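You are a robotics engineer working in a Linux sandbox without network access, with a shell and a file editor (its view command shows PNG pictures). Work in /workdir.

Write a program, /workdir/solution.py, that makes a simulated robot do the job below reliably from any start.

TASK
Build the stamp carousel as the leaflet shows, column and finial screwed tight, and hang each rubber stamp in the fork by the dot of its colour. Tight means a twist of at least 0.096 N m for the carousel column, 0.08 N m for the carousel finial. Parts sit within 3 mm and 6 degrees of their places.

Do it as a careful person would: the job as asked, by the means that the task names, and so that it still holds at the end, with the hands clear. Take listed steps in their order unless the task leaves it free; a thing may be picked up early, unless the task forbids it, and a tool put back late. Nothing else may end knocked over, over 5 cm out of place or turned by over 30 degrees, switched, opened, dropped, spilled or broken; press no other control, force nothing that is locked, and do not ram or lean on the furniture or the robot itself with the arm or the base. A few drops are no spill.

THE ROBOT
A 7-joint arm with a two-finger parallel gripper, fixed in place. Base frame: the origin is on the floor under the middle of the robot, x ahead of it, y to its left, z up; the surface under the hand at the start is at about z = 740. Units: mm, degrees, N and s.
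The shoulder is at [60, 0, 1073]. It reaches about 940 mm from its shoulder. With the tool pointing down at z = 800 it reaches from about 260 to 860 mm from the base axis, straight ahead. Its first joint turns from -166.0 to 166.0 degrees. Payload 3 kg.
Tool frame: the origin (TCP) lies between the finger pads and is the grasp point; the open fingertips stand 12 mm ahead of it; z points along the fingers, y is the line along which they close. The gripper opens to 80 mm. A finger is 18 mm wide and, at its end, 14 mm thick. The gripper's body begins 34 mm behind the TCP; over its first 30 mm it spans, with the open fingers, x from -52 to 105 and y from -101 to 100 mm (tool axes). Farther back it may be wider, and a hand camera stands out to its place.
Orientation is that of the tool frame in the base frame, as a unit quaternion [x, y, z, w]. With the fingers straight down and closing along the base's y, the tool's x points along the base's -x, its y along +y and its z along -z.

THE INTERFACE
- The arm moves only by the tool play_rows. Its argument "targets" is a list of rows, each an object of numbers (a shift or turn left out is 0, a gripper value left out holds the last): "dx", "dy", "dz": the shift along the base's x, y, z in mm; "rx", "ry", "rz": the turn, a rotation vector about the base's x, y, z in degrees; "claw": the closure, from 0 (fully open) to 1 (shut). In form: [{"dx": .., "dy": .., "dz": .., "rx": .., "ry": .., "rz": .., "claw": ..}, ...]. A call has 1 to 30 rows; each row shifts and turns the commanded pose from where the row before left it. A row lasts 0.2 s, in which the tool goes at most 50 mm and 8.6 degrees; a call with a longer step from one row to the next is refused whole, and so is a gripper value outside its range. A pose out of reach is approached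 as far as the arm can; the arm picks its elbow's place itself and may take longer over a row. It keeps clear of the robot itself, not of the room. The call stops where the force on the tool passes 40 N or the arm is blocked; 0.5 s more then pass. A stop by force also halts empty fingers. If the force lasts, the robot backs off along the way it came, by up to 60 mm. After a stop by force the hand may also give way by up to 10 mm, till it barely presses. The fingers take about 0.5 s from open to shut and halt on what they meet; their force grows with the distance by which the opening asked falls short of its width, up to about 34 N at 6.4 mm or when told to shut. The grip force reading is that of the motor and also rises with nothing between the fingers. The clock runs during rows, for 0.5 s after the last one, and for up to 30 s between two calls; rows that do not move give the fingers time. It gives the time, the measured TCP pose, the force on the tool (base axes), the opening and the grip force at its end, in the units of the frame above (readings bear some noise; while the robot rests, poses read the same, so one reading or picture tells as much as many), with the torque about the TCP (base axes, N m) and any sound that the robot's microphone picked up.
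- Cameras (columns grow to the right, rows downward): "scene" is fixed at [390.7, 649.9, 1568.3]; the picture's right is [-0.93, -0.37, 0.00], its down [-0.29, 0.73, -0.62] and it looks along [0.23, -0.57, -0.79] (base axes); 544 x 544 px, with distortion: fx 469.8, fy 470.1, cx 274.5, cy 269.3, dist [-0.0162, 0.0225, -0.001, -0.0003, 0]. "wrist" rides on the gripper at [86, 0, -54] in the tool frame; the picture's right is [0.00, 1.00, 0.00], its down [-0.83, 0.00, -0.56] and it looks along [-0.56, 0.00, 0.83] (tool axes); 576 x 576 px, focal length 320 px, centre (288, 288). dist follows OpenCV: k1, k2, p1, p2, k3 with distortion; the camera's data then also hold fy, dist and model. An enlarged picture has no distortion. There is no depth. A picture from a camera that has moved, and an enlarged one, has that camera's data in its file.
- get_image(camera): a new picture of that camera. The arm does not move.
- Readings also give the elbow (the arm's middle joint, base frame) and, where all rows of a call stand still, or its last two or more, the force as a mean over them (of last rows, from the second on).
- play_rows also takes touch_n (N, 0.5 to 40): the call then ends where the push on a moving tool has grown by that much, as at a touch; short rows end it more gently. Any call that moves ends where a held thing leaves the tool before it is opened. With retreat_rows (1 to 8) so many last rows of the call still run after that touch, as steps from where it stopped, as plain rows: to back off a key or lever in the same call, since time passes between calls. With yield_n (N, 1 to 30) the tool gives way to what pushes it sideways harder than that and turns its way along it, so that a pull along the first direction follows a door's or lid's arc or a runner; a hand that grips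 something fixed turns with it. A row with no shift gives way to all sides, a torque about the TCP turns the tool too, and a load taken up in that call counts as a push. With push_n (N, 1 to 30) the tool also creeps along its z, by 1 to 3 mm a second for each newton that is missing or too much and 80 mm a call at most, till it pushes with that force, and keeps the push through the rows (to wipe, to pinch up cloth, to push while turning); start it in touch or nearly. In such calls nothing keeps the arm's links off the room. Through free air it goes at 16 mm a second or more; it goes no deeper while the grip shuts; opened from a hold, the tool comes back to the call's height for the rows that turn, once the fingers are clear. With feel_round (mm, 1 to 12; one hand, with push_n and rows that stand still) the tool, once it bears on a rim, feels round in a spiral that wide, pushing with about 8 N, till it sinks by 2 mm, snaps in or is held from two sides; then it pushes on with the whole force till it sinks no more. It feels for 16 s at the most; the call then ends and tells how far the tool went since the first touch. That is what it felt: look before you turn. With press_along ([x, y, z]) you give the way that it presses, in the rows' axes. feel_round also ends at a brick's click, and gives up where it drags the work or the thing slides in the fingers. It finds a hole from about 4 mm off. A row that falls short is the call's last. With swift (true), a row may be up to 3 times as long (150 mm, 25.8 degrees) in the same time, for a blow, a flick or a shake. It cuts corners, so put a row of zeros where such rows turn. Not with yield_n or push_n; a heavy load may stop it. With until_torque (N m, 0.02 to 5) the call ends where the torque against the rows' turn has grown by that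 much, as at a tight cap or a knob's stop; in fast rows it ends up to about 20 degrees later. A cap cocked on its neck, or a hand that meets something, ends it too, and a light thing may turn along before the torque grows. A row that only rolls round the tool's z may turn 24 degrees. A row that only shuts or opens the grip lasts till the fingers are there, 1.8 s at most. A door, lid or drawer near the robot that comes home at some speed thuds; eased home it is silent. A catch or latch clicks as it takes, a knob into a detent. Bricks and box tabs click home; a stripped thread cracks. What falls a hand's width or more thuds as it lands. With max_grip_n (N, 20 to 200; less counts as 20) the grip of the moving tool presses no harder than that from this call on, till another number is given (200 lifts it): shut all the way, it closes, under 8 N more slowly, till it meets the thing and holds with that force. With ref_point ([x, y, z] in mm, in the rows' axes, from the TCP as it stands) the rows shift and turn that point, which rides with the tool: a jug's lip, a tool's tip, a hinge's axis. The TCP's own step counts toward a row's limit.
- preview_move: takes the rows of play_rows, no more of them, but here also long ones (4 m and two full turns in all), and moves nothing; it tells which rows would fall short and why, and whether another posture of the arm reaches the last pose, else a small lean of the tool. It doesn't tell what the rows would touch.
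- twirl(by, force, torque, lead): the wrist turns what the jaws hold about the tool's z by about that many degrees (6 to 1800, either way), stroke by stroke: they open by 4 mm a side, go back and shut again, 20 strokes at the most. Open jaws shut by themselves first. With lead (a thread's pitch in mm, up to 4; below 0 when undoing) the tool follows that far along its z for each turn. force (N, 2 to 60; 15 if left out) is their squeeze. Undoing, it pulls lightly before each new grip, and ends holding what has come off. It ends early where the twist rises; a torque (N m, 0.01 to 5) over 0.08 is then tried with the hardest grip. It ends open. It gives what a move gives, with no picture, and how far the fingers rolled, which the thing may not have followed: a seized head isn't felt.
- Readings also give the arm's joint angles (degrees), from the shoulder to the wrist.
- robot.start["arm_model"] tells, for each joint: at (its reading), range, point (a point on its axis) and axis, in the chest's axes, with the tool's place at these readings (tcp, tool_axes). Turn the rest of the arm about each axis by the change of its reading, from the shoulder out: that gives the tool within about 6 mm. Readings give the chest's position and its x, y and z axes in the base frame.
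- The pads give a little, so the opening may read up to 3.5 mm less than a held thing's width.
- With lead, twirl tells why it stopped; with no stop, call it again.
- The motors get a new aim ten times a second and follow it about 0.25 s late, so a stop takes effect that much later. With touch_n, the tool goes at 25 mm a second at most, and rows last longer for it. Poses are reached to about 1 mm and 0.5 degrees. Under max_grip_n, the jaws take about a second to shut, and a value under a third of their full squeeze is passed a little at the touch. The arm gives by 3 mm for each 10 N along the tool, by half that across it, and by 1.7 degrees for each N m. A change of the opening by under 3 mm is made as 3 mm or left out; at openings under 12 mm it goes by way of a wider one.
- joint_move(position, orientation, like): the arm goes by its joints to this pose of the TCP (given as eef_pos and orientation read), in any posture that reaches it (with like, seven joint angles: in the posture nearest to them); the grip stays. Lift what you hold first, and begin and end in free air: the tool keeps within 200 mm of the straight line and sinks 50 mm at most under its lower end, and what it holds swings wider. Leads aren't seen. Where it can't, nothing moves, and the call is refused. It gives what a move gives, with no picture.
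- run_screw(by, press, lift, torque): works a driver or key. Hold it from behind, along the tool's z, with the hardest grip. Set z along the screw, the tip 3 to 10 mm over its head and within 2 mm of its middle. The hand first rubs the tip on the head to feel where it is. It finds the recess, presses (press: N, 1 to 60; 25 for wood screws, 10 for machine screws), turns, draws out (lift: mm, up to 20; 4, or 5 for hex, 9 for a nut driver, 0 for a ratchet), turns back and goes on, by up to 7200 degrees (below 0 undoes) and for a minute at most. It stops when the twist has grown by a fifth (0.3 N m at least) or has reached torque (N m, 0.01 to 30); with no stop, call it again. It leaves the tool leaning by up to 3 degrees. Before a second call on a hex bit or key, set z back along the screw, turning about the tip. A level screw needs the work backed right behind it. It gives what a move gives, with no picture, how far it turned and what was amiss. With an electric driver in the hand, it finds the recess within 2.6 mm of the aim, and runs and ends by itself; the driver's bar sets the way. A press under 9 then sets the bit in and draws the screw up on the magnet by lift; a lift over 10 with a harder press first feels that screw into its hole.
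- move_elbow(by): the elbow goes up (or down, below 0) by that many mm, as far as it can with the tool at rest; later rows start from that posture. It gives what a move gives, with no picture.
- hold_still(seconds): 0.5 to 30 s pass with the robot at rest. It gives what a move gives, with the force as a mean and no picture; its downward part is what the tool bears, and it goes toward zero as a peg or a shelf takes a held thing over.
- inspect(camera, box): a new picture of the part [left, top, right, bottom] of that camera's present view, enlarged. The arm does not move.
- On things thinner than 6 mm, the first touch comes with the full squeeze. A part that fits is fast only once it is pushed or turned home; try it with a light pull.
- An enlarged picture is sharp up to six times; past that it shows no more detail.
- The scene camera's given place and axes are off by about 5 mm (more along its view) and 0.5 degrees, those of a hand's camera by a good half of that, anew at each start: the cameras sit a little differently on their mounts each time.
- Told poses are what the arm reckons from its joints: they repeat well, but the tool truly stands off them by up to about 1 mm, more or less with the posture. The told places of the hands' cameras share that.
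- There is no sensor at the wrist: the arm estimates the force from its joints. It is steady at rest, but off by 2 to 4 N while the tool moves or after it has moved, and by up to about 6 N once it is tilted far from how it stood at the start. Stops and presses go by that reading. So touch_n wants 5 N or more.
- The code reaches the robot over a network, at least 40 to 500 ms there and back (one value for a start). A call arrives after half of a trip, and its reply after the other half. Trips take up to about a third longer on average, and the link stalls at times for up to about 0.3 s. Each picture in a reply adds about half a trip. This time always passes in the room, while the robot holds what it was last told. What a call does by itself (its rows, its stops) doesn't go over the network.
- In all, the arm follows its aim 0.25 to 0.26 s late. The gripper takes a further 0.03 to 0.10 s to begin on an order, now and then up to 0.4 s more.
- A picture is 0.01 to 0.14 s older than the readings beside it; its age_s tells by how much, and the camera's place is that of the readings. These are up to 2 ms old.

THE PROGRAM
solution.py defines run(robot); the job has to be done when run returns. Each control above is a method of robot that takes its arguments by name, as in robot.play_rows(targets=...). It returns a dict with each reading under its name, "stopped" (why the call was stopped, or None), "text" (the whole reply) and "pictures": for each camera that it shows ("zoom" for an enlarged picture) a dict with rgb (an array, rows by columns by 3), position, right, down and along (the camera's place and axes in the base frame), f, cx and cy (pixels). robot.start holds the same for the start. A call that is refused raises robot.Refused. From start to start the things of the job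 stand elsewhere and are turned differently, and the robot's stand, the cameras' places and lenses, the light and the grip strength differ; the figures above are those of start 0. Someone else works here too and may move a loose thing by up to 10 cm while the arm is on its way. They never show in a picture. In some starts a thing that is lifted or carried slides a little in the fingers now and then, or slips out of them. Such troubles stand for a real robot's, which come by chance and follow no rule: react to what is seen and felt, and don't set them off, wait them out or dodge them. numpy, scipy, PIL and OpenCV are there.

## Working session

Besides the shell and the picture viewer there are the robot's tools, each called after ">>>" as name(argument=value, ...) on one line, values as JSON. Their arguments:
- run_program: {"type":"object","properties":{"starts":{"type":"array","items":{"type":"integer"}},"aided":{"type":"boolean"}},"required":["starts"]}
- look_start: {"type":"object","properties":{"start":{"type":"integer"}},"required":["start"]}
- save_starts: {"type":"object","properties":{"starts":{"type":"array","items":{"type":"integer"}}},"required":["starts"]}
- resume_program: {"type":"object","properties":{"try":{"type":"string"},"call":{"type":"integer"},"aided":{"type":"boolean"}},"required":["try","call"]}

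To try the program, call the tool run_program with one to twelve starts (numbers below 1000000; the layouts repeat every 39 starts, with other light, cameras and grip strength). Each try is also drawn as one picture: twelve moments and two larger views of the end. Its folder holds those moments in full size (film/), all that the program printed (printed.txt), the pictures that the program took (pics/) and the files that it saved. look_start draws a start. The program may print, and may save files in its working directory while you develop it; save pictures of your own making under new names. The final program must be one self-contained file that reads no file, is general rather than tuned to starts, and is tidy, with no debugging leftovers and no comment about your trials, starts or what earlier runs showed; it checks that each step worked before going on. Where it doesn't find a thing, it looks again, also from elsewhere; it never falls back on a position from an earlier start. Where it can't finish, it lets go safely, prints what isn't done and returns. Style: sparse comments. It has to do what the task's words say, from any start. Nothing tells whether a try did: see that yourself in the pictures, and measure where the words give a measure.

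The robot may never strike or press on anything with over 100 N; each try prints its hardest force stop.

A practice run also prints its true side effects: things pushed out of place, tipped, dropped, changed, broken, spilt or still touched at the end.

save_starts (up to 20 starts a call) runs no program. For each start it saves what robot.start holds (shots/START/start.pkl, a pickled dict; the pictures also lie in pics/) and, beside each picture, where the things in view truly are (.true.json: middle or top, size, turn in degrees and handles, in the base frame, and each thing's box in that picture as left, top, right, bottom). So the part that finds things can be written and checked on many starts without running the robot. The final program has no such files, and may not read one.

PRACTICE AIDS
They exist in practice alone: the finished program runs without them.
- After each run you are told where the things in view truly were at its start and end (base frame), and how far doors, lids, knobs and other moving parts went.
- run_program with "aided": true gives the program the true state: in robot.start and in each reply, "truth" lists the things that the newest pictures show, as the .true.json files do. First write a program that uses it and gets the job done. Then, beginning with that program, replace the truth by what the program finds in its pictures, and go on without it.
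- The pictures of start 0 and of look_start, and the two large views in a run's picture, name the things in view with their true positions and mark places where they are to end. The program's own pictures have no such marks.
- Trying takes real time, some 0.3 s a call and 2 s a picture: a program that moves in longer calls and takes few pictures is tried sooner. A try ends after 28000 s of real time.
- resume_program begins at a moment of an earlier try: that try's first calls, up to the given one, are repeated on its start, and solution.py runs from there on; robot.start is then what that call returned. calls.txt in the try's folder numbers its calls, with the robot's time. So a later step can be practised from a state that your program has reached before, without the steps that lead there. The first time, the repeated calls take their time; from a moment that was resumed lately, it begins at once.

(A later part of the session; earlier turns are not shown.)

>>> run_program(starts=[156,157,158,159,160,161,162,163,164,165,166,167], aided=false)

```text
start 156: the program ran to its end; ended at 1844 s after 911 calls; force stops 0; side effects: none; picture: runs/053_start156/film.png
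truly, at the start (base frame, mm): carousel wheel middle [728.0, 353.0, 755.0], turned -93.0 degrees; brass collar middle [535.0, 286.0, 744.0], turned -84.0 degrees; red rubber stamp middle [589.0, -112.0, 776.0], turned 65.0 degrees; orange rubber stamp middle [718.0, -108.0, 776.0], turned 27.0 degrees; yellow rubber stamp middle [469.0, -22.0, 776.0], turned 31.0 degrees; green rubber stamp middle [519.0, 98.0, 776.0], turned -95.0 degrees; blue rubber stamp middle [612.0, -35.0, 776.0], turned 25.0 degrees; purple rubber stamp middle [795.0, 91.0, 776.0], turned -24.0 degrees; pink rubber stamp middle [519.0, -98.0, 776.0], turned 148.0 degrees; brown rubber stamp middle [747.0, -261.0, 776.0], turned -86.0 degrees; black rubber stamp middle [583.0, -251.0, 776.0], turned 90.0 degrees; white rubber stamp middle [642.0, -194.0, 776.0], turned -161.0 degrees; carousel column middle [437.0, 126.0, 757.0], turned -72.0 degrees; carousel finial middle [387.0, 407.0, 755.0], turned -166.0 degrees
truly, at the end (base frame, mm): carousel wheel middle [660.0, 101.0, 883.0], turned 48.0 degrees; brass collar middle [660.0, 101.0, 903.0], turned 8.0 degrees; red rubber stamp middle [722.0, 47.0, 861.0], turned 49.0 degrees; orange rubber stamp middle [743.0, 93.0, 861.0], turned 84.0 degrees; yellow rubber stamp middle [732.0, 144.0, 861.0], turned 120.0 degrees; green rubber stamp middle [694.0, 177.0, 861.0], turned 156.0 degrees; blue rubber stamp middle [644.0, 182.0, 861.0], turned -168.0 degrees; purple rubber stamp middle [600.0, 157.0, 861.0], turned -132.0 degrees; pink rubber stamp middle [580.0, 110.0, 861.0], turned -96.0 degrees; brown rubber stamp middle [590.0, 61.0, 861.0], turned -60.0 degrees; black rubber stamp middle [628.0, 27.0, 861.0], turned -24.0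 degrees; white rubber stamp middle [678.0, 21.0, 861.0], turned 13.0 degrees; carousel column middle [660.0, 101.0, 843.0], turned -13.0 degrees; carousel finial middle [660.0, 101.0, 923.0], turned -141.0 degrees
Trying again: the brown stamp slipped out of the fingers
The carousel is built and all stamps hang.

start 157: the program ran to its end; ended at 1827 s after 998 calls; force stops 0; side effects: none; picture: runs/053_start157/film.png
truly, at the start (base frame, mm): carousel wheel middle [695.0, 525.0, 755.0], turned -124.0 degrees; brass collar middle [523.0, 349.0, 744.0], turned -147.0 degrees; red rubber stamp middle [573.0, -146.0, 776.0], turned 175.0 degrees; orange rubber stamp middle [740.0, -163.0, 776.0], turned -90.0 degrees; yellow rubber stamp middle [446.0, 8.0, 776.0], turned -162.0 degrees; green rubber stamp middle [549.0, -36.0, 776.0], turned -104.0 degrees; blue rubber stamp middle [682.0, -11.0, 776.0], turned -80.0 degrees; purple rubber stamp middle [660.0, -89.0, 776.0], turned -157.0 degrees; pink rubber stamp middle [411.0, -199.0, 776.0], turned 7.0 degrees; brown rubber stamp middle [544.0, -234.0, 776.0], turned -94.0 degrees; black rubber stamp middle [721.0, -233.0, 776.0], turned -93.0 degrees; white rubber stamp middle [483.0, -67.0, 776.0], turned -84.0 degrees; carousel column middle [500.0, 149.0, 757.0], turned 138.0 degrees; carousel finial middle [389.0, 142.0, 755.0], turned -132.0 degrees; carousel foot middle [610.0, 100.0, 761.0], turned -90.0 degrees
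truly, at the end (base frame, mm): carousel wheel middle [610.0, 99.0, 883.0], turned -168.0 degrees; brass collar middle [610.0, 100.0, 903.0], turned 100.0 degrees; red rubber stamp middle [593.0, 179.0, 861.0], turned -168.0 degrees; orange rubber stamp middle [550.0, 154.0, 861.0], turned -133.0 degrees; yellow rubber stamp middle [530.0, 108.0, 861.0], turned -97.0 degrees; green rubber stamp middle [540.0, 58.0, 861.0], turned -60.0 degrees; blue rubber stamp middle [578.0, 25.0, 861.0], turned -24.0 degrees; purple rubber stamp middle [628.0, 19.0, 861.0], turned 12.0 degrees; pink rubber stamp middle [672.0, 46.0, 861.0], turned 48.0 degrees; brown rubber stamp middle [692.0, 92.0, 861.0], turned 84.0 degrees; black rubber stamp middle [682.0, 141.0, 861.0], turned 121.0 degrees; white rubber stamp middle [643.0, 175.0, 861.0], turned 156.0 degrees; carousel column middle [610.0, 100.0, 843.0], turned -12.0 degrees; carousel finial middle [610.0, 100.0, 923.0], turned -166.0 degrees; carousel foot middle [610.0, 100.0, 761.0], turned -91.0 degrees
Trying again: the black stamp slipped out of the fingers
The carousel is built and all stamps hang.

start 158: the program ran to its end; ended at 1508 s after 866 calls; force stops 0; side effects: none; picture: runs/053_start158/film.png
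truly, at the start (base frame, mm): carousel wheel middle [649.0, 473.0, 755.0], turned 16.0 degrees; brass collar middle [371.0, 545.0, 744.0], turned 108.0 degrees; red rubber stamp middle [455.0, -14.0, 776.0], turned 150.0 degrees; orange rubber stamp middle [626.0, -58.0, 776.0], turned -103.0 degrees; yellow rubber stamp middle [376.0, 186.0, 776.0], turned 13.0 degrees; green rubber stamp middle [443.0, 101.0, 776.0], turned -105.0 degrees; blue rubber stamp middle [765.0, 119.0, 776.0], turned -5.0 degrees; purple rubber stamp middle [660.0, 87.0, 776.0], turned -112.0 degrees; pink rubber stamp middle [410.0, 47.0, 776.0], turned 19.0 degrees; brown rubber stamp middle [580.0, -99.0, 776.0], turned 90.0 degrees; black rubber stamp middle [563.0, -172.0, 776.0], turned 97.0 degrees; white rubber stamp middle [480.0, 46.0, 776.0], turned -17.0 degrees; carousel column middle [479.0, 429.0, 757.0], turned -95.0 degrees; carousel finial middle [318.0, 343.0, 755.0], turned -152.0 degrees; carousel foot middle [610.0, 250.0, 761.0], turned -90.0 degrees
truly, at the end (base frame, mm): carousel wheel middle [610.0, 250.0, 883.0], turned -153.0 degrees; brass collar middle [610.0, 250.0, 903.0], turned -6.0 degrees; red rubber stamp middle [573.0, 323.0, 861.0], turned -153.0 degrees; orange rubber stamp middle [538.0, 288.0, 861.0], turned -118.0 degrees; yellow rubber stamp middle [530.0, 239.0, 861.0], turned -83.0 degrees; green rubber stamp middle [552.0, 193.0, 861.0], turned -45.0 degrees; blue rubber stamp middle [597.0, 170.0, 861.0], turned -10.0 degrees; purple rubber stamp middle [647.0, 177.0, 861.0], turned 27.0 degrees; pink rubber stamp middle [683.0, 213.0, 861.0], turned 63.0 degrees; brown rubber stamp middle [692.0, 263.0, 861.0], turned 99.0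 degrees; black rubber stamp middle [669.0, 308.0, 861.0], turned 135.0 degrees; white rubber stamp middle [623.0, 331.0, 861.0], turned 171.0 degrees; carousel column middle [610.0, 250.0, 843.0], turned 13.0 degrees; carousel finial middle [610.0, 250.0, 923.0], turned -174.0 degrees; carousel foot middle [610.0, 250.0, 761.0], turned -89.0 degrees
The carousel is built and all stamps hang.

start 159: the program ran to its end; ended at 2064 s after 964 calls; force stops 0; side effects: none; picture: runs/053_start159/film.png
truly, at the start (base frame, mm): carousel wheel middle [727.0, 525.0, 755.0], turned -5.0 degrees; brass collar middle [759.0, 231.0, 744.0], turned 161.0 degrees; red rubber stamp middle [585.0, -101.0, 776.0], turned -108.0 degrees; orange rubber stamp middle [650.0, -80.0, 776.0], turned -70.0 degrees; yellow rubber stamp middle [544.0, 170.0, 776.0], turned -144.0 degrees; green rubber stamp middle [502.0, 66.0, 776.0], turned 58.0 degrees; blue rubber stamp middle [665.0, 85.0, 776.0], turned -114.0 degrees; purple rubber stamp middle [761.0, 80.0, 776.0], turned -119.0 degrees; pink rubber stamp middle [441.0, -50.0, 776.0], turned 6.0 degrees; brown rubber stamp middle [669.0, -213.0, 776.0], turned -29.0 degrees; black rubber stamp middle [727.0, -158.0, 776.0], turned -101.0 degrees; white rubber stamp middle [575.0, 58.0, 776.0], turned 108.0 degrees; carousel column middle [484.0, 300.0, 757.0], turned -178.0 degrees; carousel finial middle [545.0, 490.0, 755.0], turned -18.0 degrees
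truly, at the end (base frame, mm): carousel wheel middle [658.0, 204.0, 883.0], turned 57.0 degrees; brass collar middle [658.0, 204.0, 903.0], turned 138.0 degrees; red rubber stamp middle [728.0, 159.0, 861.0], turned 58.0 degrees; orange rubber stamp middle [741.0, 209.0, 861.0], turned 93.0 degrees; yellow rubber stamp middle [722.0, 257.0, 861.0], turned 129.0 degrees; green rubber stamp middle [680.0, 284.0, 861.0], turned 165.0 degrees; blue rubber stamp middle [630.0, 281.0, 861.0], turned -159.0 degrees; purple rubber stamp middle [591.0, 249.0, 861.0], turned -123.0 degrees; pink rubber stamp middle [577.0, 200.0, 861.0], turned -87.0 degrees; brown rubber stamp middle [595.0, 154.0, 861.0], turned -51.0 degrees; black rubber stamp middle [638.0, 126.0, 861.0], turned -15.0 degrees; white rubber stamp middle [688.0, 128.0, 861.0], turned 22.0 degrees; carousel column middle [658.0, 204.0, 843.0], turned -27.0 degrees; carousel finial middle [658.0, 204.0, 923.0], turned 166.0 degrees
Trying again: the collar slipped out of the fingers
Trying again: the purple stamp slipped out of the fingers
The carousel is built and all stamps hang.

start 160: the program ran to its end; ended at 2080 s after 979 calls; force stops 0; side effects: none; picture: runs/053_start160/film.png
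truly, at the start (base frame, mm): carousel wheel middle [399.0, 680.0, 755.0], turned 48.0 degrees; brass collar middle [571.0, 604.0, 744.0], turned -89.0 degrees; red rubber stamp middle [574.0, 143.0, 776.0], turned -56.0 degrees; orange rubber stamp middle [765.0, 310.0, 776.0], turned -63.0 degrees; yellow rubber stamp middle [639.0, 276.0, 776.0], turned 41.0 degrees; green rubber stamp middle [718.0, 252.0, 776.0], turned -23.0 degrees; blue rubber stamp middle [697.0, 458.0, 776.0], turned -169.0 degrees; purple rubber stamp middle [803.0, 230.0, 776.0], turned 55.0 degrees; pink rubber stamp middle [691.0, 182.0, 776.0], turned 72.0 degrees; brown rubber stamp middle [812.0, 96.0, 776.0], turned 120.0 degrees; black rubber stamp middle [896.0, 256.0, 776.0], turned -2.0 degrees; white rubber stamp middle [710.0, 119.0, 776.0], turned 87.0 degrees; carousel column middle [322.0, 413.0, 757.0], turned 110.0 degrees; carousel finial middle [166.0, 661.0, 755.0], turned -88.0 degrees; carousel foot middle [573.0, 431.0, 761.0], turned -45.0 degrees
truly, at the end (base frame, mm): carousel wheel middle [573.0, 431.0, 883.0], turned -139.0 degrees; brass collar middle [573.0, 431.0, 903.0], turned -33.0 degrees; red rubber stamp middle [519.0, 492.0, 861.0], turned -139.0 degrees; orange rubber stamp middle [493.0, 450.0, 861.0], turned -104.0 degrees; yellow rubber stamp middle [498.0, 400.0, 861.0], turned -67.0 degrees; green rubber stamp middle [532.0, 361.0, 861.0], turned -31.0 degrees; blue rubber stamp middle [581.0, 351.0, 861.0], turned 6.0 degrees; purple rubber stamp middle [627.0, 370.0, 861.0], turned 41.0 degrees; pink rubber stamp middle [653.0, 414.0, 861.0], turned 77.0 degrees; brown rubber stamp middle [648.0, 464.0, 861.0], turned 114.0 degrees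; black rubber stamp middle [614.0, 501.0, 861.0], turned 149.0 degrees; white rubber stamp middle [565.0, 512.0, 861.0], turned -174.0 degrees; carousel column middle [573.0, 431.0, 843.0], turned -24.0 degrees; carousel finial middle [573.0, 431.0, 923.0], turned -152.0 degrees; carousel foot middle [573.0, 431.0, 761.0], turned -45.0 degrees
The carousel is built and all stamps hang.

start 161: the program ran to its end; ended at 1067 s after 470 calls; force stops 0; side effects: none; picture: runs/053_start161/film.png
truly, at the start (base frame, mm): carousel wheel middle [707.0, 421.0, 755.0], turned -157.0 degrees; brass collar middle [419.0, 150.0, 744.0], turned -72.0 degrees; red rubber stamp middle [694.0, -29.0, 776.0], turned 18.0 degrees; orange rubber stamp middle [839.0, -86.0, 776.0], turned -144.0 degrees; yellow rubber stamp middle [535.0, 77.0, 776.0], turned 82.0 degrees; green rubber stamp middle [729.0, 73.0, 776.0], turned -109.0 degrees; blue rubber stamp middle [600.0, 96.0, 776.0], turned 66.0 degrees; purple rubber stamp middle [814.0, 25.0, 776.0], turned -78.0 degrees; pink rubber stamp middle [634.0, -154.0, 776.0], turned 178.0 degrees; brown rubber stamp middle [607.0, -92.0, 776.0], turned -19.0 degrees; black rubber stamp middle [717.0, -146.0, 776.0], turned -178.0 degrees; white rubber stamp middle [639.0, 34.0, 776.0], turned 65.0 degrees; carousel column middle [459.0, 396.0, 757.0], turned 173.0 degrees; carousel finial middle [650.0, 616.0, 755.0], turned -50.0 degrees; carousel foot middle [660.0, 200.0, 761.0], turned -90.0 degrees
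truly, at the end (base frame, mm): carousel wheel middle [660.0, 202.0, 883.0], turned -6.0 degrees; brass collar middle [659.0, 202.0, 903.0], turned -76.0 degrees; red rubber stamp middle [694.0, -29.0, 776.0], turned 18.0 degrees; orange rubber stamp middle [839.0, -86.0, 776.0], turned -144.0 degrees; yellow rubber stamp middle [535.0, 77.0, 776.0], turned 82.0 degrees; green rubber stamp middle [451.0, -78.0, 776.0], turned -50.0 degrees; blue rubber stamp middle [389.0, 291.0, 776.0], turned -100.0 degrees; purple rubber stamp middle [814.0, 25.0, 776.0], turned -78.0 degrees; pink rubber stamp middle [634.0, -154.0, 776.0], turned 178.0 degrees; brown rubber stamp middle [607.0, -92.0, 776.0], turned -19.0 degrees; black rubber stamp middle [717.0, -146.0, 776.0], turned -178.0 degrees; white rubber stamp middle [639.0, 34.0, 776.0], turned 65.0 degrees; carousel column middle [659.0, 202.0, 843.0], turned -27.0 degrees; carousel finial middle [667.0, 708.0, 755.0], turned -54.0 degrees; carousel foot middle [659.0, 202.0, 761.0], turned -92.0 degrees
Trying again: the fingers did not close on the finial
Trying again: the finial cannot be got at
Trying again: the finial cannot be got at
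Trying again: the finial cannot be got at
Trying again: the finial cannot be got at
Trying again: the finial cannot be got at
Trying again: the finial cannot be got at
Trying again: the finial cannot be got at
Not done: finial, white stamp, black stamp, yellow stamp, orange stamp, red stamp, brown stamp, pink stamp, purple stamp, blue stamp, green stamp

start 162: the program ran to its end; ended at 1662 s after 954 calls; force stops 0; side effects: none; picture: runs/053_start162/film.png
truly, at the start (base frame, mm): carousel wheel middle [771.0, 468.0, 755.0], turned 33.0 degrees; brass collar middle [527.0, 123.0, 744.0], turned 59.0 degrees; red rubber stamp middle [619.0, -152.0, 776.0], turned -132.0 degrees; orange rubber stamp middle [855.0, -8.0, 776.0], turned 35.0 degrees; yellow rubber stamp middle [635.0, 39.0, 776.0], turned 100.0 degrees; green rubber stamp middle [578.0, -14.0, 776.0], turned -102.0 degrees; blue rubber stamp middle [818.0, 81.0, 776.0], turned 102.0 degrees; purple rubber stamp middle [784.0, -107.0, 776.0], turned -78.0 degrees; pink rubber stamp middle [507.0, -184.0, 776.0], turned 73.0 degrees; brown rubber stamp middle [622.0, -260.0, 776.0], turned 74.0 degrees; black rubber stamp middle [688.0, -170.0, 776.0], turned -92.0 degrees; white rubber stamp middle [483.0, 26.0, 776.0], turned -17.0 degrees; carousel column middle [569.0, 253.0, 757.0], turned 4.0 degrees; carousel finial middle [580.0, 490.0, 755.0], turned -21.0 degrees; carousel foot middle [710.0, 150.0, 761.0], turned -90.0 degrees
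truly, at the end (base frame, mm): carousel wheel middle [710.0, 150.0, 883.0], turned -166.0 degrees; brass collar middle [710.0, 150.0, 903.0], turned 157.0 degrees; red rubber stamp middle [689.0, 228.0, 861.0], turned -166.0 degrees; orange rubber stamp middle [647.0, 202.0, 861.0], turned -131.0 degrees; yellow rubber stamp middle [629.0, 155.0, 861.0], turned -95.0 degrees; green rubber stamp middle [641.0, 106.0, 861.0], turned -58.0 degrees; blue rubber stamp middle [680.0, 74.0, 861.0], turned -22.0 degrees; purple rubber stamp middle [731.0, 71.0, 861.0], turned 15.0 degrees; pink rubber stamp middle [773.0, 98.0, 861.0], turned 50.0 degrees; brown rubber stamp middle [792.0, 145.0, 861.0], turned 87.0 degrees; black rubber stamp middle [780.0, 194.0, 861.0], turned 124.0 degrees; white rubber stamp middle [740.0, 225.0, 861.0], turned 159.0 degrees; carousel column middle [709.0, 150.0, 843.0], turned -48.0 degrees; carousel finial middle [709.0, 150.0, 923.0], turned 135.0 degrees; carousel foot middle [709.0, 150.0, 761.0], turned -89.0 degrees
The carousel is built and all stamps hang.

start 163: the program ran to its end; ended at 1758 s after 920 calls; force stops 0; side effects: none; picture: runs/053_start163/film.png
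truly, at the start (base frame, mm): carousel wheel middle [651.0, 523.0, 755.0], turned -82.0 degrees; brass collar middle [453.0, 89.0, 744.0], turned -113.0 degrees; red rubber stamp middle [512.0, -113.0, 776.0], turned -139.0 degrees; orange rubber stamp middle [615.0, -93.0, 776.0], turned -85.0 degrees; yellow rubber stamp middle [465.0, 16.0, 776.0], turned -123.0 degrees; green rubber stamp middle [563.0, -67.0, 776.0], turned 91.0 degrees; blue rubber stamp middle [642.0, -11.0, 776.0], turned -168.0 degrees; purple rubber stamp middle [733.0, 57.0, 776.0], turned -31.0 degrees; pink rubber stamp middle [415.0, -175.0, 776.0], turned 106.0 degrees; brown rubber stamp middle [681.0, -216.0, 776.0], turned 97.0 degrees; black rubber stamp middle [692.0, -157.0, 776.0], turned -169.0 degrees; white rubber stamp middle [534.0, 6.0, 776.0], turned -163.0 degrees; carousel column middle [459.0, 294.0, 757.0], turned 25.0 degrees; carousel finial middle [320.0, 330.0, 755.0], turned -148.0 degrees; carousel foot middle [610.0, 200.0, 761.0], turned -90.0 degrees
truly, at the end (base frame, mm): carousel wheel middle [611.0, 200.0, 883.0], turned -158.0 degrees; brass collar middle [611.0, 200.0, 903.0], turned 61.0 degrees; red rubber stamp middle [581.0, 275.0, 861.0], turned -158.0 degrees; orange rubber stamp middle [543.0, 244.0, 861.0], turned -124.0 degrees; yellow rubber stamp middle [530.0, 195.0, 861.0], turned -88.0 degrees; green rubber stamp middle [549.0, 148.0, 861.0], turned -51.0 degrees; blue rubber stamp middle [591.0, 121.0, 861.0], turned -14.0 degrees; purple rubber stamp middle [641.0, 124.0, 861.0], turned 22.0 degrees; pink rubber stamp middle [680.0, 157.0, 861.0], turned 58.0 degrees; brown rubber stamp middle [693.0, 205.0, 861.0], turned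 93.0 degrees; black rubber stamp middle [675.0, 252.0, 861.0], turned 130.0 degrees; white rubber stamp middle [632.0, 279.0, 861.0], turned 166.0 degrees; carousel column middle [611.0, 200.0, 843.0], turned -1.0 degrees; carousel finial middle [611.0, 200.0, 923.0], turned 18.0 degrees; carousel foot middle [611.0, 200.0, 761.0], turned -90.0 degrees
The carousel is built and all stamps hang.

start 164: the program ran to its end; ended at 1894 s after 892 calls; force stops 0; side effects: none; picture: runs/053_start164/film.png
truly, at the start (base frame, mm): carousel wheel middle [719.0, 550.0, 755.0], turned -85.0 degrees; brass collar middle [457.0, 606.0, 744.0], turned 157.0 degrees; red rubber stamp middle [556.0, -136.0, 776.0], turned -127.0 degrees; orange rubber stamp middle [629.0, -15.0, 776.0], turned -103.0 degrees; yellow rubber stamp middle [493.0, 58.0, 776.0], turned 171.0 degrees; green rubber stamp middle [523.0, -36.0, 776.0], turned -154.0 degrees; blue rubber stamp middle [719.0, 90.0, 776.0], turned -1.0 degrees; purple rubber stamp middle [618.0, 47.0, 776.0], turned 142.0 degrees; pink rubber stamp middle [467.0, -50.0, 776.0], turned -94.0 degrees; brown rubber stamp middle [443.0, -155.0, 776.0], turned 169.0 degrees; black rubber stamp middle [730.0, -19.0, 776.0], turned 133.0 degrees; white rubber stamp middle [428.0, 33.0, 776.0], turned -60.0 degrees; carousel column middle [483.0, 219.0, 757.0], turned 95.0 degrees; carousel finial middle [394.0, 366.0, 755.0], turned -62.0 degrees; carousel foot middle [610.0, 200.0, 761.0], turned -90.0 degrees
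truly, at the end (base frame, mm): carousel wheel middle [609.0, 203.0, 883.0], turned 59.0 degrees; brass collar middle [609.0, 203.0, 903.0], turned -103.0 degrees; red rubber stamp middle [680.0, 161.0, 861.0], turned 60.0 degrees; orange rubber stamp middle [692.0, 211.0, 861.0], turned 95.0 degrees; yellow rubber stamp middle [671.0, 257.0, 861.0], turned 131.0 degrees; green rubber stamp middle [628.0, 284.0, 861.0], turned 166.0 degrees; blue rubber stamp middle [578.0, 280.0, 861.0], turned -157.0 degrees; purple rubber stamp middle [540.0, 246.0, 861.0], turned -121.0 degrees; pink rubber stamp middle [528.0, 197.0, 861.0], turned -86.0 degrees; brown rubber stamp middle [547.0, 150.0, 861.0], turned -49.0 degrees; black rubber stamp middle [591.0, 124.0, 861.0], turned -12.0 degrees; white rubber stamp middle [642.0, 128.0, 861.0], turned 23.0 degrees; carousel column middle [609.0, 203.0, 843.0], turned -5.0 degrees; carousel finial middle [609.0, 203.0, 923.0], turned -70.0 degrees; carousel foot middle [609.0, 203.0, 761.0], turned -95.0 degrees
The carousel is built and all stamps hang.

start 165: the program ran to its end; ended at 1776 s after 910 calls; force stops 0; side effects: none; picture: runs/053_start165/film.png
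truly, at the start (base frame, mm): carousel wheel middle [826.0, 175.0, 755.0], turned 44.0 degrees; brass collar middle [636.0, 162.0, 744.0], turned 148.0 degrees; red rubber stamp middle [534.0, -462.0, 776.0], turned -138.0 degrees; orange rubber stamp middle [732.0, -269.0, 776.0], turned 83.0 degrees; yellow rubber stamp middle [411.0, -355.0, 776.0], turned 41.0 degrees; green rubber stamp middle [582.0, -343.0, 776.0], turned -144.0 degrees; blue rubber stamp middle [718.0, -326.0, 776.0], turned -87.0 degrees; purple rubber stamp middle [783.0, -327.0, 776.0], turned 136.0 degrees; pink rubber stamp middle [462.0, -411.0, 776.0], turned 17.0 degrees; brown rubber stamp middle [593.0, -491.0, 776.0], turned -65.0 degrees; black rubber stamp middle [701.0, -504.0, 776.0], turned 175.0 degrees; white rubber stamp middle [519.0, -314.0, 776.0], turned -21.0 degrees; carousel column middle [506.0, -62.0, 757.0], turned 172.0 degrees; carousel finial middle [445.0, -3.0, 755.0], turned -6.0 degrees; carousel foot middle [610.0, -200.0, 761.0], turned -90.0 degrees
truly, at the end (base frame, mm): carousel wheel middle [611.0, -196.0, 883.0], turned 19.0 degrees; brass collar middle [611.0, -196.0, 903.0], turned -107.0 degrees; red rubber stamp middle [639.0, -275.0, 861.0], turned 20.0 degrees; orange rubber stamp middle [680.0, -244.0, 861.0], turned 55.0 degrees; yellow rubber stamp middle [694.0, -195.0, 861.0], turned 91.0 degrees; green rubber stamp middle [677.0, -148.0, 861.0], turned 126.0 degrees; blue rubber stamp middle [636.0, -119.0, 861.0], turned 162.0 degrees; purple rubber stamp middle [586.0, -119.0, 861.0], turned -162.0 degrees; pink rubber stamp middle [545.0, -150.0, 861.0], turned -125.0 degrees; brown rubber stamp middle [530.0, -197.0,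 861.0], turned -89.0 degrees; black rubber stamp middle [547.0, -245.0, 861.0], turned -53.0 degrees; white rubber stamp middle [587.0, -275.0, 861.0], turned -17.0 degrees; carousel column middle [611.0, -197.0, 843.0], turned -38.0 degrees; carousel finial middle [611.0, -197.0, 923.0], turned -22.0 degrees; carousel foot middle [611.0, -197.0, 761.0], turned -93.0 degrees
The carousel is built and all stamps hang.

start 166: the program ran to its end; ended at 1566 s after 884 calls; force stops 0; side effects: none; picture: runs/053_start166/film.png
truly, at the start (base frame, mm): carousel wheel middle [683.0, 552.0, 755.0], turned 176.0 degrees; brass collar middle [409.0, 325.0, 744.0], turned -59.0 degrees; red rubber stamp middle [657.0, -36.0, 776.0], turned 171.0 degrees; orange rubber stamp middle [634.0, -105.0, 776.0], turned -8.0 degrees; yellow rubber stamp middle [410.0, 86.0, 776.0], turned -108.0 degrees; green rubber stamp middle [553.0, 48.0, 776.0], turned 7.0 degrees; blue rubber stamp middle [725.0, 142.0, 776.0], turned 152.0 degrees; purple rubber stamp middle [626.0, 97.0, 776.0], turned -36.0 degrees; pink rubber stamp middle [375.0, -100.0, 776.0], turned -161.0 degrees; brown rubber stamp middle [466.0, -96.0, 776.0], turned -59.0 degrees; black rubber stamp middle [543.0, -184.0, 776.0], turned 99.0 degrees; white rubber stamp middle [494.0, 42.0, 776.0], turned -49.0 degrees; carousel column middle [494.0, 382.0, 757.0], turned -88.0 degrees; carousel finial middle [415.0, 506.0, 755.0], turned -9.0 degrees; carousel foot middle [610.0, 200.0, 761.0], turned -90.0 degrees
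truly, at the end (base frame, mm): carousel wheel middle [610.0, 200.0, 883.0], turned -159.0 degrees; brass collar middle [610.0, 200.0, 903.0], turned 13.0 degrees; red rubber stamp middle [581.0, 276.0, 861.0], turned -159.0 degrees; orange rubber stamp middle [542.0, 245.0, 861.0], turned -124.0 degrees; yellow rubber stamp middle [530.0, 196.0, 861.0], turned -88.0 degrees; green rubber stamp middle [548.0, 149.0, 861.0], turned -50.0 degrees; blue rubber stamp middle [591.0, 122.0, 861.0], turned -14.0 degrees; purple rubber stamp middle [640.0, 125.0, 861.0], turned 22.0 degrees; pink rubber stamp middle [679.0, 157.0, 861.0], turned 58.0 degrees; brown rubber stamp middle [692.0, 206.0, 861.0], turned 94.0 degrees; black rubber stamp middle [675.0, 253.0, 861.0], turned 130.0 degrees; white rubber stamp middle [631.0, 279.0, 861.0], turned 166.0 degrees; carousel column middle [610.0, 200.0, 843.0], turned 0.0 degrees; carousel finial middle [610.0, 200.0, 923.0], turned 147.0 degrees; carousel foot middle [610.0, 200.0, 761.0], turned -90.0 degrees
The carousel is built and all stamps hang.

start 167: the program ran to its end; ended at 2184 s after 1109 calls; force stops 0; side effects: none; picture: runs/053_start167/film.png
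truly, at the start (base frame, mm): carousel wheel middle [626.0, 460.0, 755.0], turned -177.0 degrees; brass collar middle [444.0, 257.0, 744.0], turned -104.0 degrees; red rubber stamp middle [511.0, -32.0, 776.0], turned -1.0 degrees; orange rubber stamp middle [707.0, 85.0, 776.0], turned -96.0 degrees; yellow rubber stamp middle [559.0, 147.0, 776.0], turned -10.0 degrees; green rubber stamp middle [586.0, -16.0, 776.0], turned -85.0 degrees; blue rubber stamp middle [505.0, 104.0, 776.0], turned -180.0 degrees; purple rubber stamp middle [719.0, -27.0, 776.0], turned 50.0 degrees; pink rubber stamp middle [406.0, -22.0, 776.0], turned 96.0 degrees; brown rubber stamp middle [667.0, -93.0, 776.0], turned 58.0 degrees; black rubber stamp middle [663.0, -214.0, 776.0], turned -21.0 degrees; white rubber stamp middle [645.0, 138.0, 776.0], turned 144.0 degrees; carousel column middle [418.0, 462.0, 757.0], turned 167.0 degrees; carousel finial middle [394.0, 547.0, 755.0], turned -128.0 degrees
truly, at the end (base frame, mm): carousel wheel middle [610.0, 250.0, 883.0], turned -154.0 degrees; brass collar middle [610.0, 250.0, 903.0], turned 9.0 degrees; red rubber stamp middle [574.0, 323.0, 861.0], turned -154.0 degrees; orange rubber stamp middle [538.0, 289.0, 861.0], turned -119.0 degrees; yellow rubber stamp middle [530.0, 240.0, 861.0], turned -83.0 degrees; green rubber stamp middle [551.0, 194.0, 861.0], turned -46.0 degrees; blue rubber stamp middle [596.0, 170.0, 861.0], turned -9.0 degrees; purple rubber stamp middle [646.0, 178.0, 861.0], turned 26.0 degrees; pink rubber stamp middle [682.0, 212.0, 861.0], turned 62.0 degrees; brown rubber stamp middle [692.0, 262.0, 861.0], turned 98.0 degrees; black rubber stamp middle [670.0, 307.0, 861.0], turned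 134.0 degrees; white rubber stamp middle [624.0, 330.0, 861.0], turned 170.0 degrees; carousel column middle [610.0, 250.0, 843.0], turned 12.0 degrees; carousel finial middle [610.0, 250.0, 923.0], turned -127.0 degrees
Trying again: the white stamp slipped out of the fingers
Trying again: the pink stamp slipped out of the fingers
The carousel is built and all stamps hang.
```

```bash
cd /workdir && md5sum solution.py && ls runs/053_start161 && ls runs/053_start161/pics | wc -l && cat dev/load.py && tail -n 75 runs/053_start161/calls.txt | cut -c1-220
```

```text
90d51f7b11a233388242f9f6dc8882a4  solution.py
calls.txt
film
film.png
pics
printed.txt
solution.py
262
import pickle,glob,json,re,numpy as np,cv2
for f in ('a_base','b_arm','c_vision'): exec(open(f'/workdir/src/{f}.py').read())
np.set_printoptions(precision=2,suppress=True,linewidth=200)
def calls(run):
    out=[]
    with open(f'/workdir/runs/{run}/calls.pkl','rb') as f:
        while True:
            try: out.append(pickle.load(f))
            except EOFError: return out
def shots(run):
    """index of call -> png file, and the calls"""
    C=calls(run); files=sorted(glob.glob(f'/workdir/runs/{run}/pics/*.png'),key=lambda f:int(f.split('/')[-1].split('_')[0]))[2:]
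    idx=[i for i,(n,kw,r) in enumerate(C) if n in('inspect','get_image') and not isinstance(r,str)]
    assert len(idx)==len(files),(len(idx),len(files))
    return dict(zip(idx,files)),C
def view(run,i,cam,F=None,C=None):
    if F is None: F,C=shots(run)
    p=dict(list(C[i][2]['pictures'].values())[0]); p['rgb']=cv2.imread(F[i])[...,::-1]
    w=[r['width'] for n,kw,r in C[:i] if not isinstance(r,str) and 'width' in r][-1]
    return View(p,cam,w)
def show(run,a,b):
    F,C=shots(run)
    for i in range(a,min(b,len(C))):
        n,kw,r=C[i]
        if isinstance(r,str): print(i,n,'REFUSED',r,kw)
        elif i in F: print(i,n,F[i].split('/')[-1])
        else: print(i,n,r['time_s'],r['eef_pos'],'F',r['wrist_force'],'w',r['width'],'q',np.round(r['joint angles']).astype(int),(r['stopped'] or '')[:70],{k:v for k,v in kw.items() if k not in('targets','position','orientation','like')})
def at(run,t):
    return next(i for i,(n,kw,r) in enumerate(calls(run)) if not isinstance(r,str) and r.get('time_s',0)>=t)
def sheet(files,out='/tmp/m.png',cols=4,size=320,gain=True):
    ims=[cv2.resize(cv2.imread(f) if isinstance(f,str) else f,(size,size),interpolation=cv2.INTER_AREA) for f in files]
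    if gain: ims=[np.clip(im*(110/im.mean()),0,255).astype(np.uint8) for im in ims]
    while len(ims)%cols: ims.append(ims[0]*0)
    cv2.imwrite(out,np.vstack([np.hstack(ims[i:i+cols]) for i in range(0,len(ims),cols)]))
def overlay(v,parts,others=(),size=640):
    im=np.clip(v.rgb*(110/v.rgb.mean()),0,255).astype(np.uint8)[...,::-1].copy(); k=size/im.shape[0]
    im=cv2.resize(im,(size,size))
    for part in parts:
        s,n,_=outline(v,part,others)
        for u in v.project(s): cv2.circle(im,tuple(((u+.5)*k-.5).round().astype(int).tolist()),1,(0,255,0),-1)
    return im
def pic(f,cam=None,width=80):
    """View from a saved picture of any run"""
    p=json.load(open(f[:-4]+'.json')); p['rgb']=cv2.imread(f)[...,::-1]
    return View(p,cam or Camera(),width)
def pics(run): return sorted(glob.glob(f'/workdir/runs/{run}/pics/*.png'),key=lambda f:int(f.split('/')[-1].split('_')[0]))
396 900.2 s hold_still
397 900.6 s inspect
398 904.7 s joint_move
399 906.1 s hold_still
400 906.5 s inspect
401 910.6 s joint_move
402 912.0 s hold_still
403 912.4 s inspect
404 918.0 s joint_move
405 919.3 s hold_still
406 919.7 s get_image
407 925.1 s joint_move
408 926.5 s hold_still
409 926.9 s inspect
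410 931.0 s joint_move
411 932.4 s hold_still
412 932.8 s inspect
413 936.9 s joint_move
414 938.3 s hold_still
415 938.6 s inspect
416 946.0 s joint_move
417 947.4 s hold_still
418 947.7 s inspect
419 951.8 s joint_move
420 953.2 s hold_still
421 953.6 s inspect
422 957.7 s joint_move
423 959.1 s hold_still
424 959.5 s inspect
425 965.0 s joint_move
426 966.4 s hold_still
427 966.8 s get_image
428 972.0 s joint_move
429 973.4 s hold_still
430 973.8 s inspect
431 977.9 s joint_move
432 979.3 s hold_still
433 979.7 s inspect
434 983.8 s joint_move
435 985.2 s hold_still
436 985.6 s inspect
437 992.9 s joint_move
438 994.3 s hold_still
439 994.7 s inspect
440 998.8 s joint_move
441 1000.2 s hold_still
442 1000.5 s inspect
443 1004.7 s joint_move
444 1006.1 s hold_still
445 1006.4 s inspect
446 1012.0 s joint_move
447 1013.4 s hold_still
448 1013.8 s get_image
449 1019.2 s joint_move
450 1020.6 s hold_still
451 1021.0 s inspect
452 1025.1 s joint_move
453 1026.5 s hold_still
454 1026.9 s inspect
455 1031.0 s joint_move
456 1032.4 s hold_still
457 1032.8 s inspect
458 1040.1 s joint_move
459 1041.5 s hold_still
460 1041.9 s inspect
461 1046.0 s joint_move
462 1047.4 s hold_still
463 1047.8 s inspect
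464 1051.9 s joint_move
465 1053.3 s hold_still
466 1053.7 s inspect
467 1059.3 s joint_move
468 1060.7 s hold_still
469 1061.1 s get_image
470 1066.8 s joint_move
```

View /workdir/runs/053_start161/film.png

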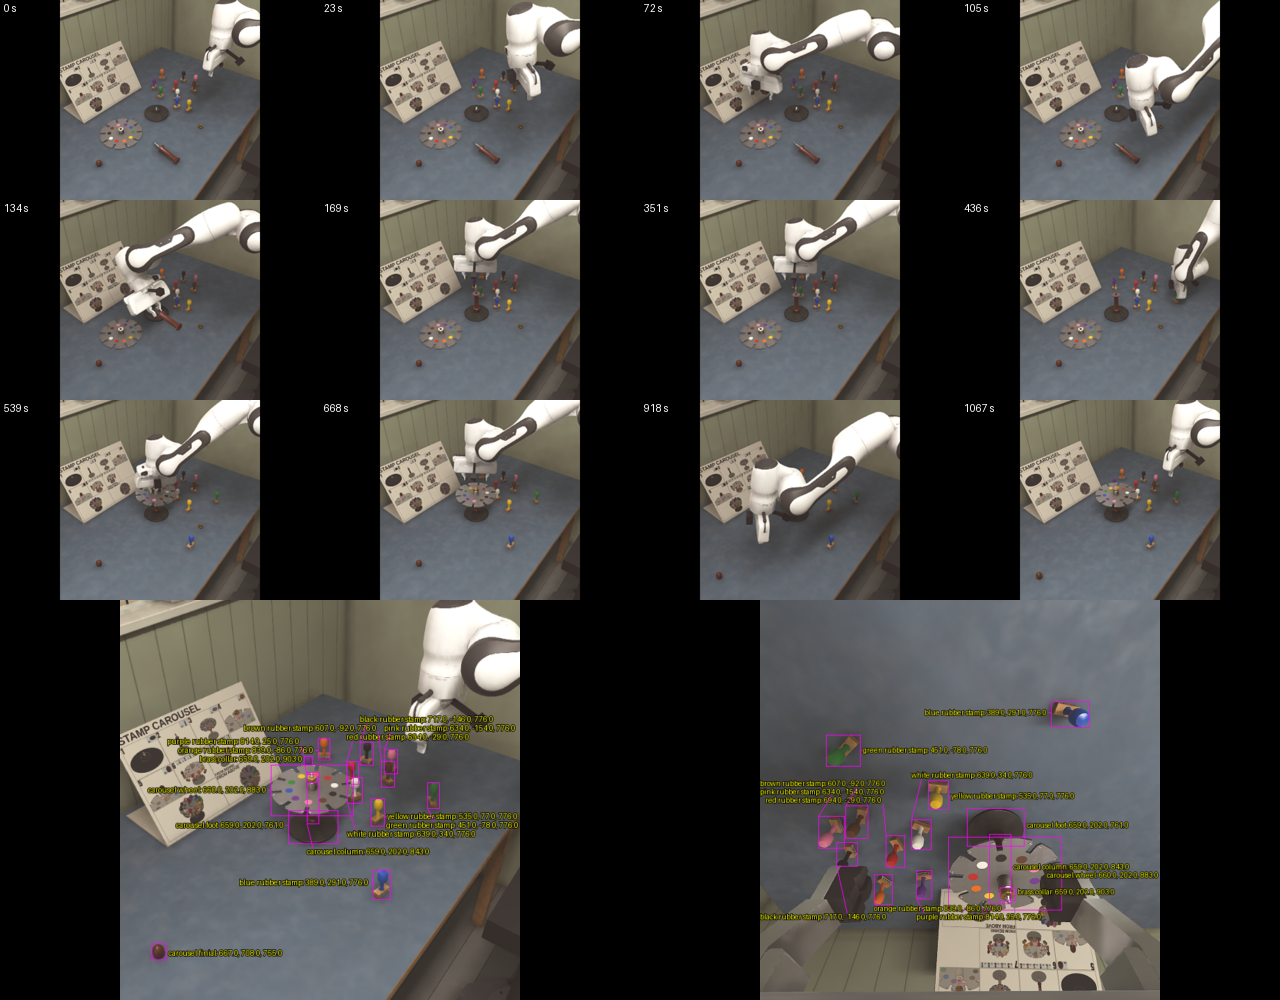

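```bash
cd /workdir && sed -n 270,335p runs/053_start161/calls.txt | tr '\n' ';'; echo; ls runs/053_start161/pics | sort -n | grep png | tr '\n' ' '
```

```text
270 635.6 s play_rows;271 636.9 s hold_still;272 637.3 s inspect;273 639.2 s play_rows;274 640.9 s play_rows;275 642.8 s play_rows;276 645.5 s joint_move;277 647.0 s play_rows;278 648.4 s hold_still;279 648.7 s inspect;280 652.9 s joint_move;281 654.2 s hold_still;282 654.6 s inspect;283 658.7 s joint_move;284 660.1 s hold_still;285 660.5 s inspect;286 667.6 s joint_move;287 669.0 s hold_still;288 669.3 s inspect;289 673.4 s joint_move;290 674.8 s hold_still;291 675.2 s inspect;292 679.3 s joint_move;293 680.7 s hold_still;294 681.1 s inspect;295 686.6 s joint_move;296 688.0 s hold_still;297 688.4 s get_image;298 690.0 s play_rows;299 695.1 s joint_move;300 696.5 s play_rows;301 697.9 s hold_still;302 698.3 s inspect;303 700.0 s play_rows;304 703.9 s play_rows;305 705.3 s hold_still;306 705.6 s inspect;307 706.9 s play_rows;308 709.4 s play_rows;309 711.0 s play_rows;310 717.7 s joint_move;311 719.0 s play_rows;312 720.4 s hold_still;313 720.8 s inspect;314 724.9 s joint_move;315 726.2 s hold_still;316 726.7 s inspect;317 730.8 s joint_move;318 732.2 s hold_still;319 732.5 s inspect;320 739.8 s joint_move;321 741.2 s hold_still;322 741.6 s inspect;323 745.7 s joint_move;324 747.1 s hold_still;325 747.5 s inspect;326 751.6 s joint_move;327 753.0 s hold_still;328 753.4 s inspect;329 758.9 s joint_move;330 760.3 s hold_still;331 760.6 s get_image;332 763.3 s joint_move;333 764.6 s hold_still;334 765.0 s get_image;335 767.6 s joint_move;
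000_scene.png 000_wrist.png 003_wrist.png 007_wrist.png 011_wrist.png 014_wrist.png 018_wrist.png 022_wrist.png 026_wrist.png 031_wrist.png 035_zoom.png 039_zoom.png 043_zoom.png 047_zoom.png 050_zoom.png 054_zoom.png 058_zoom.png 062_zoom.png 066_wrist.png 072_zoom.png 077_wrist.png 080_wrist.png 086_wrist.png 093_wrist.png 094_wrist.png 097_wrist.png 102_wrist.png 113_zoom.png 116_zoom.png 120_zoom.png 143_zoom.png 146_zoom.png 149_zoom.png 153_zoom.png 156_zoom.png 159_zoom.png 163_wrist.png 167_zoom.png 171_wrist.png 175_zoom.png 180_zoom.png 185_zoom.png 190_zoom.png 200_wrist.png 204_zoom.png 209_zoom.png 214_zoom.png 219_zoom.png 229_wrist.png 234_zoom.png 238_wrist.png 244_wrist.png 248_wrist.png 251_wrist.png 257_wrist.png 264_zoom.png 267_zoom.png 271_zoom.png 274_zoom.png 277_zoom.png 280_zoom.png 283_wrist.png 289_zoom.png 293_zoom.png 298_zoom.png 302_zoom.png 303_zoom.png 306_zoom.png 311_zoom.png 318_zoom.png 321_zoom.png 324_zoom.png 328_zoom.png 331_zoom.png 334_zoom.png 337_wrist.png 342_zoom.png 347_zoom.png 354_zoom.png 357_zoom.png 360_zoom.png 364_zoom.png 367_zoom.png 370_zoom.png 373_wrist.png 376_wrist.png 379_wrist.png 382_wrist.png 385_wrist.png 389_zoom.png 392_zoom.png 395_zoom.png 398_zoom.png 401_zoom.png 404_zoom.png 408_wrist.png 411_zoom.png 414_zoom.png 417_zoom.png 420_zoom.png 423_zoom.png 426_zoom.png 430_wrist.png 433_zoom.png 436_zoom.png 439_zoom.png 442_zoom.png 445_zoom.png 448_zoom.png 452_wrist.png 455_zoom.png 458_zoom.png 461_zoom.png 464_zoom.png 467_zoom.png 470_zoom.png 474_wrist.png 477_zoom.png 480_zoom.png 483_zoom.png 486_zoom.png 489_zoom.png 492_zoom.png 495_wrist.png 499_zoom.png 502_zoom.png 505_zoom.png 508_zoom.png 511_zoom.png 514_zoom.png 517_wrist.png 
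```

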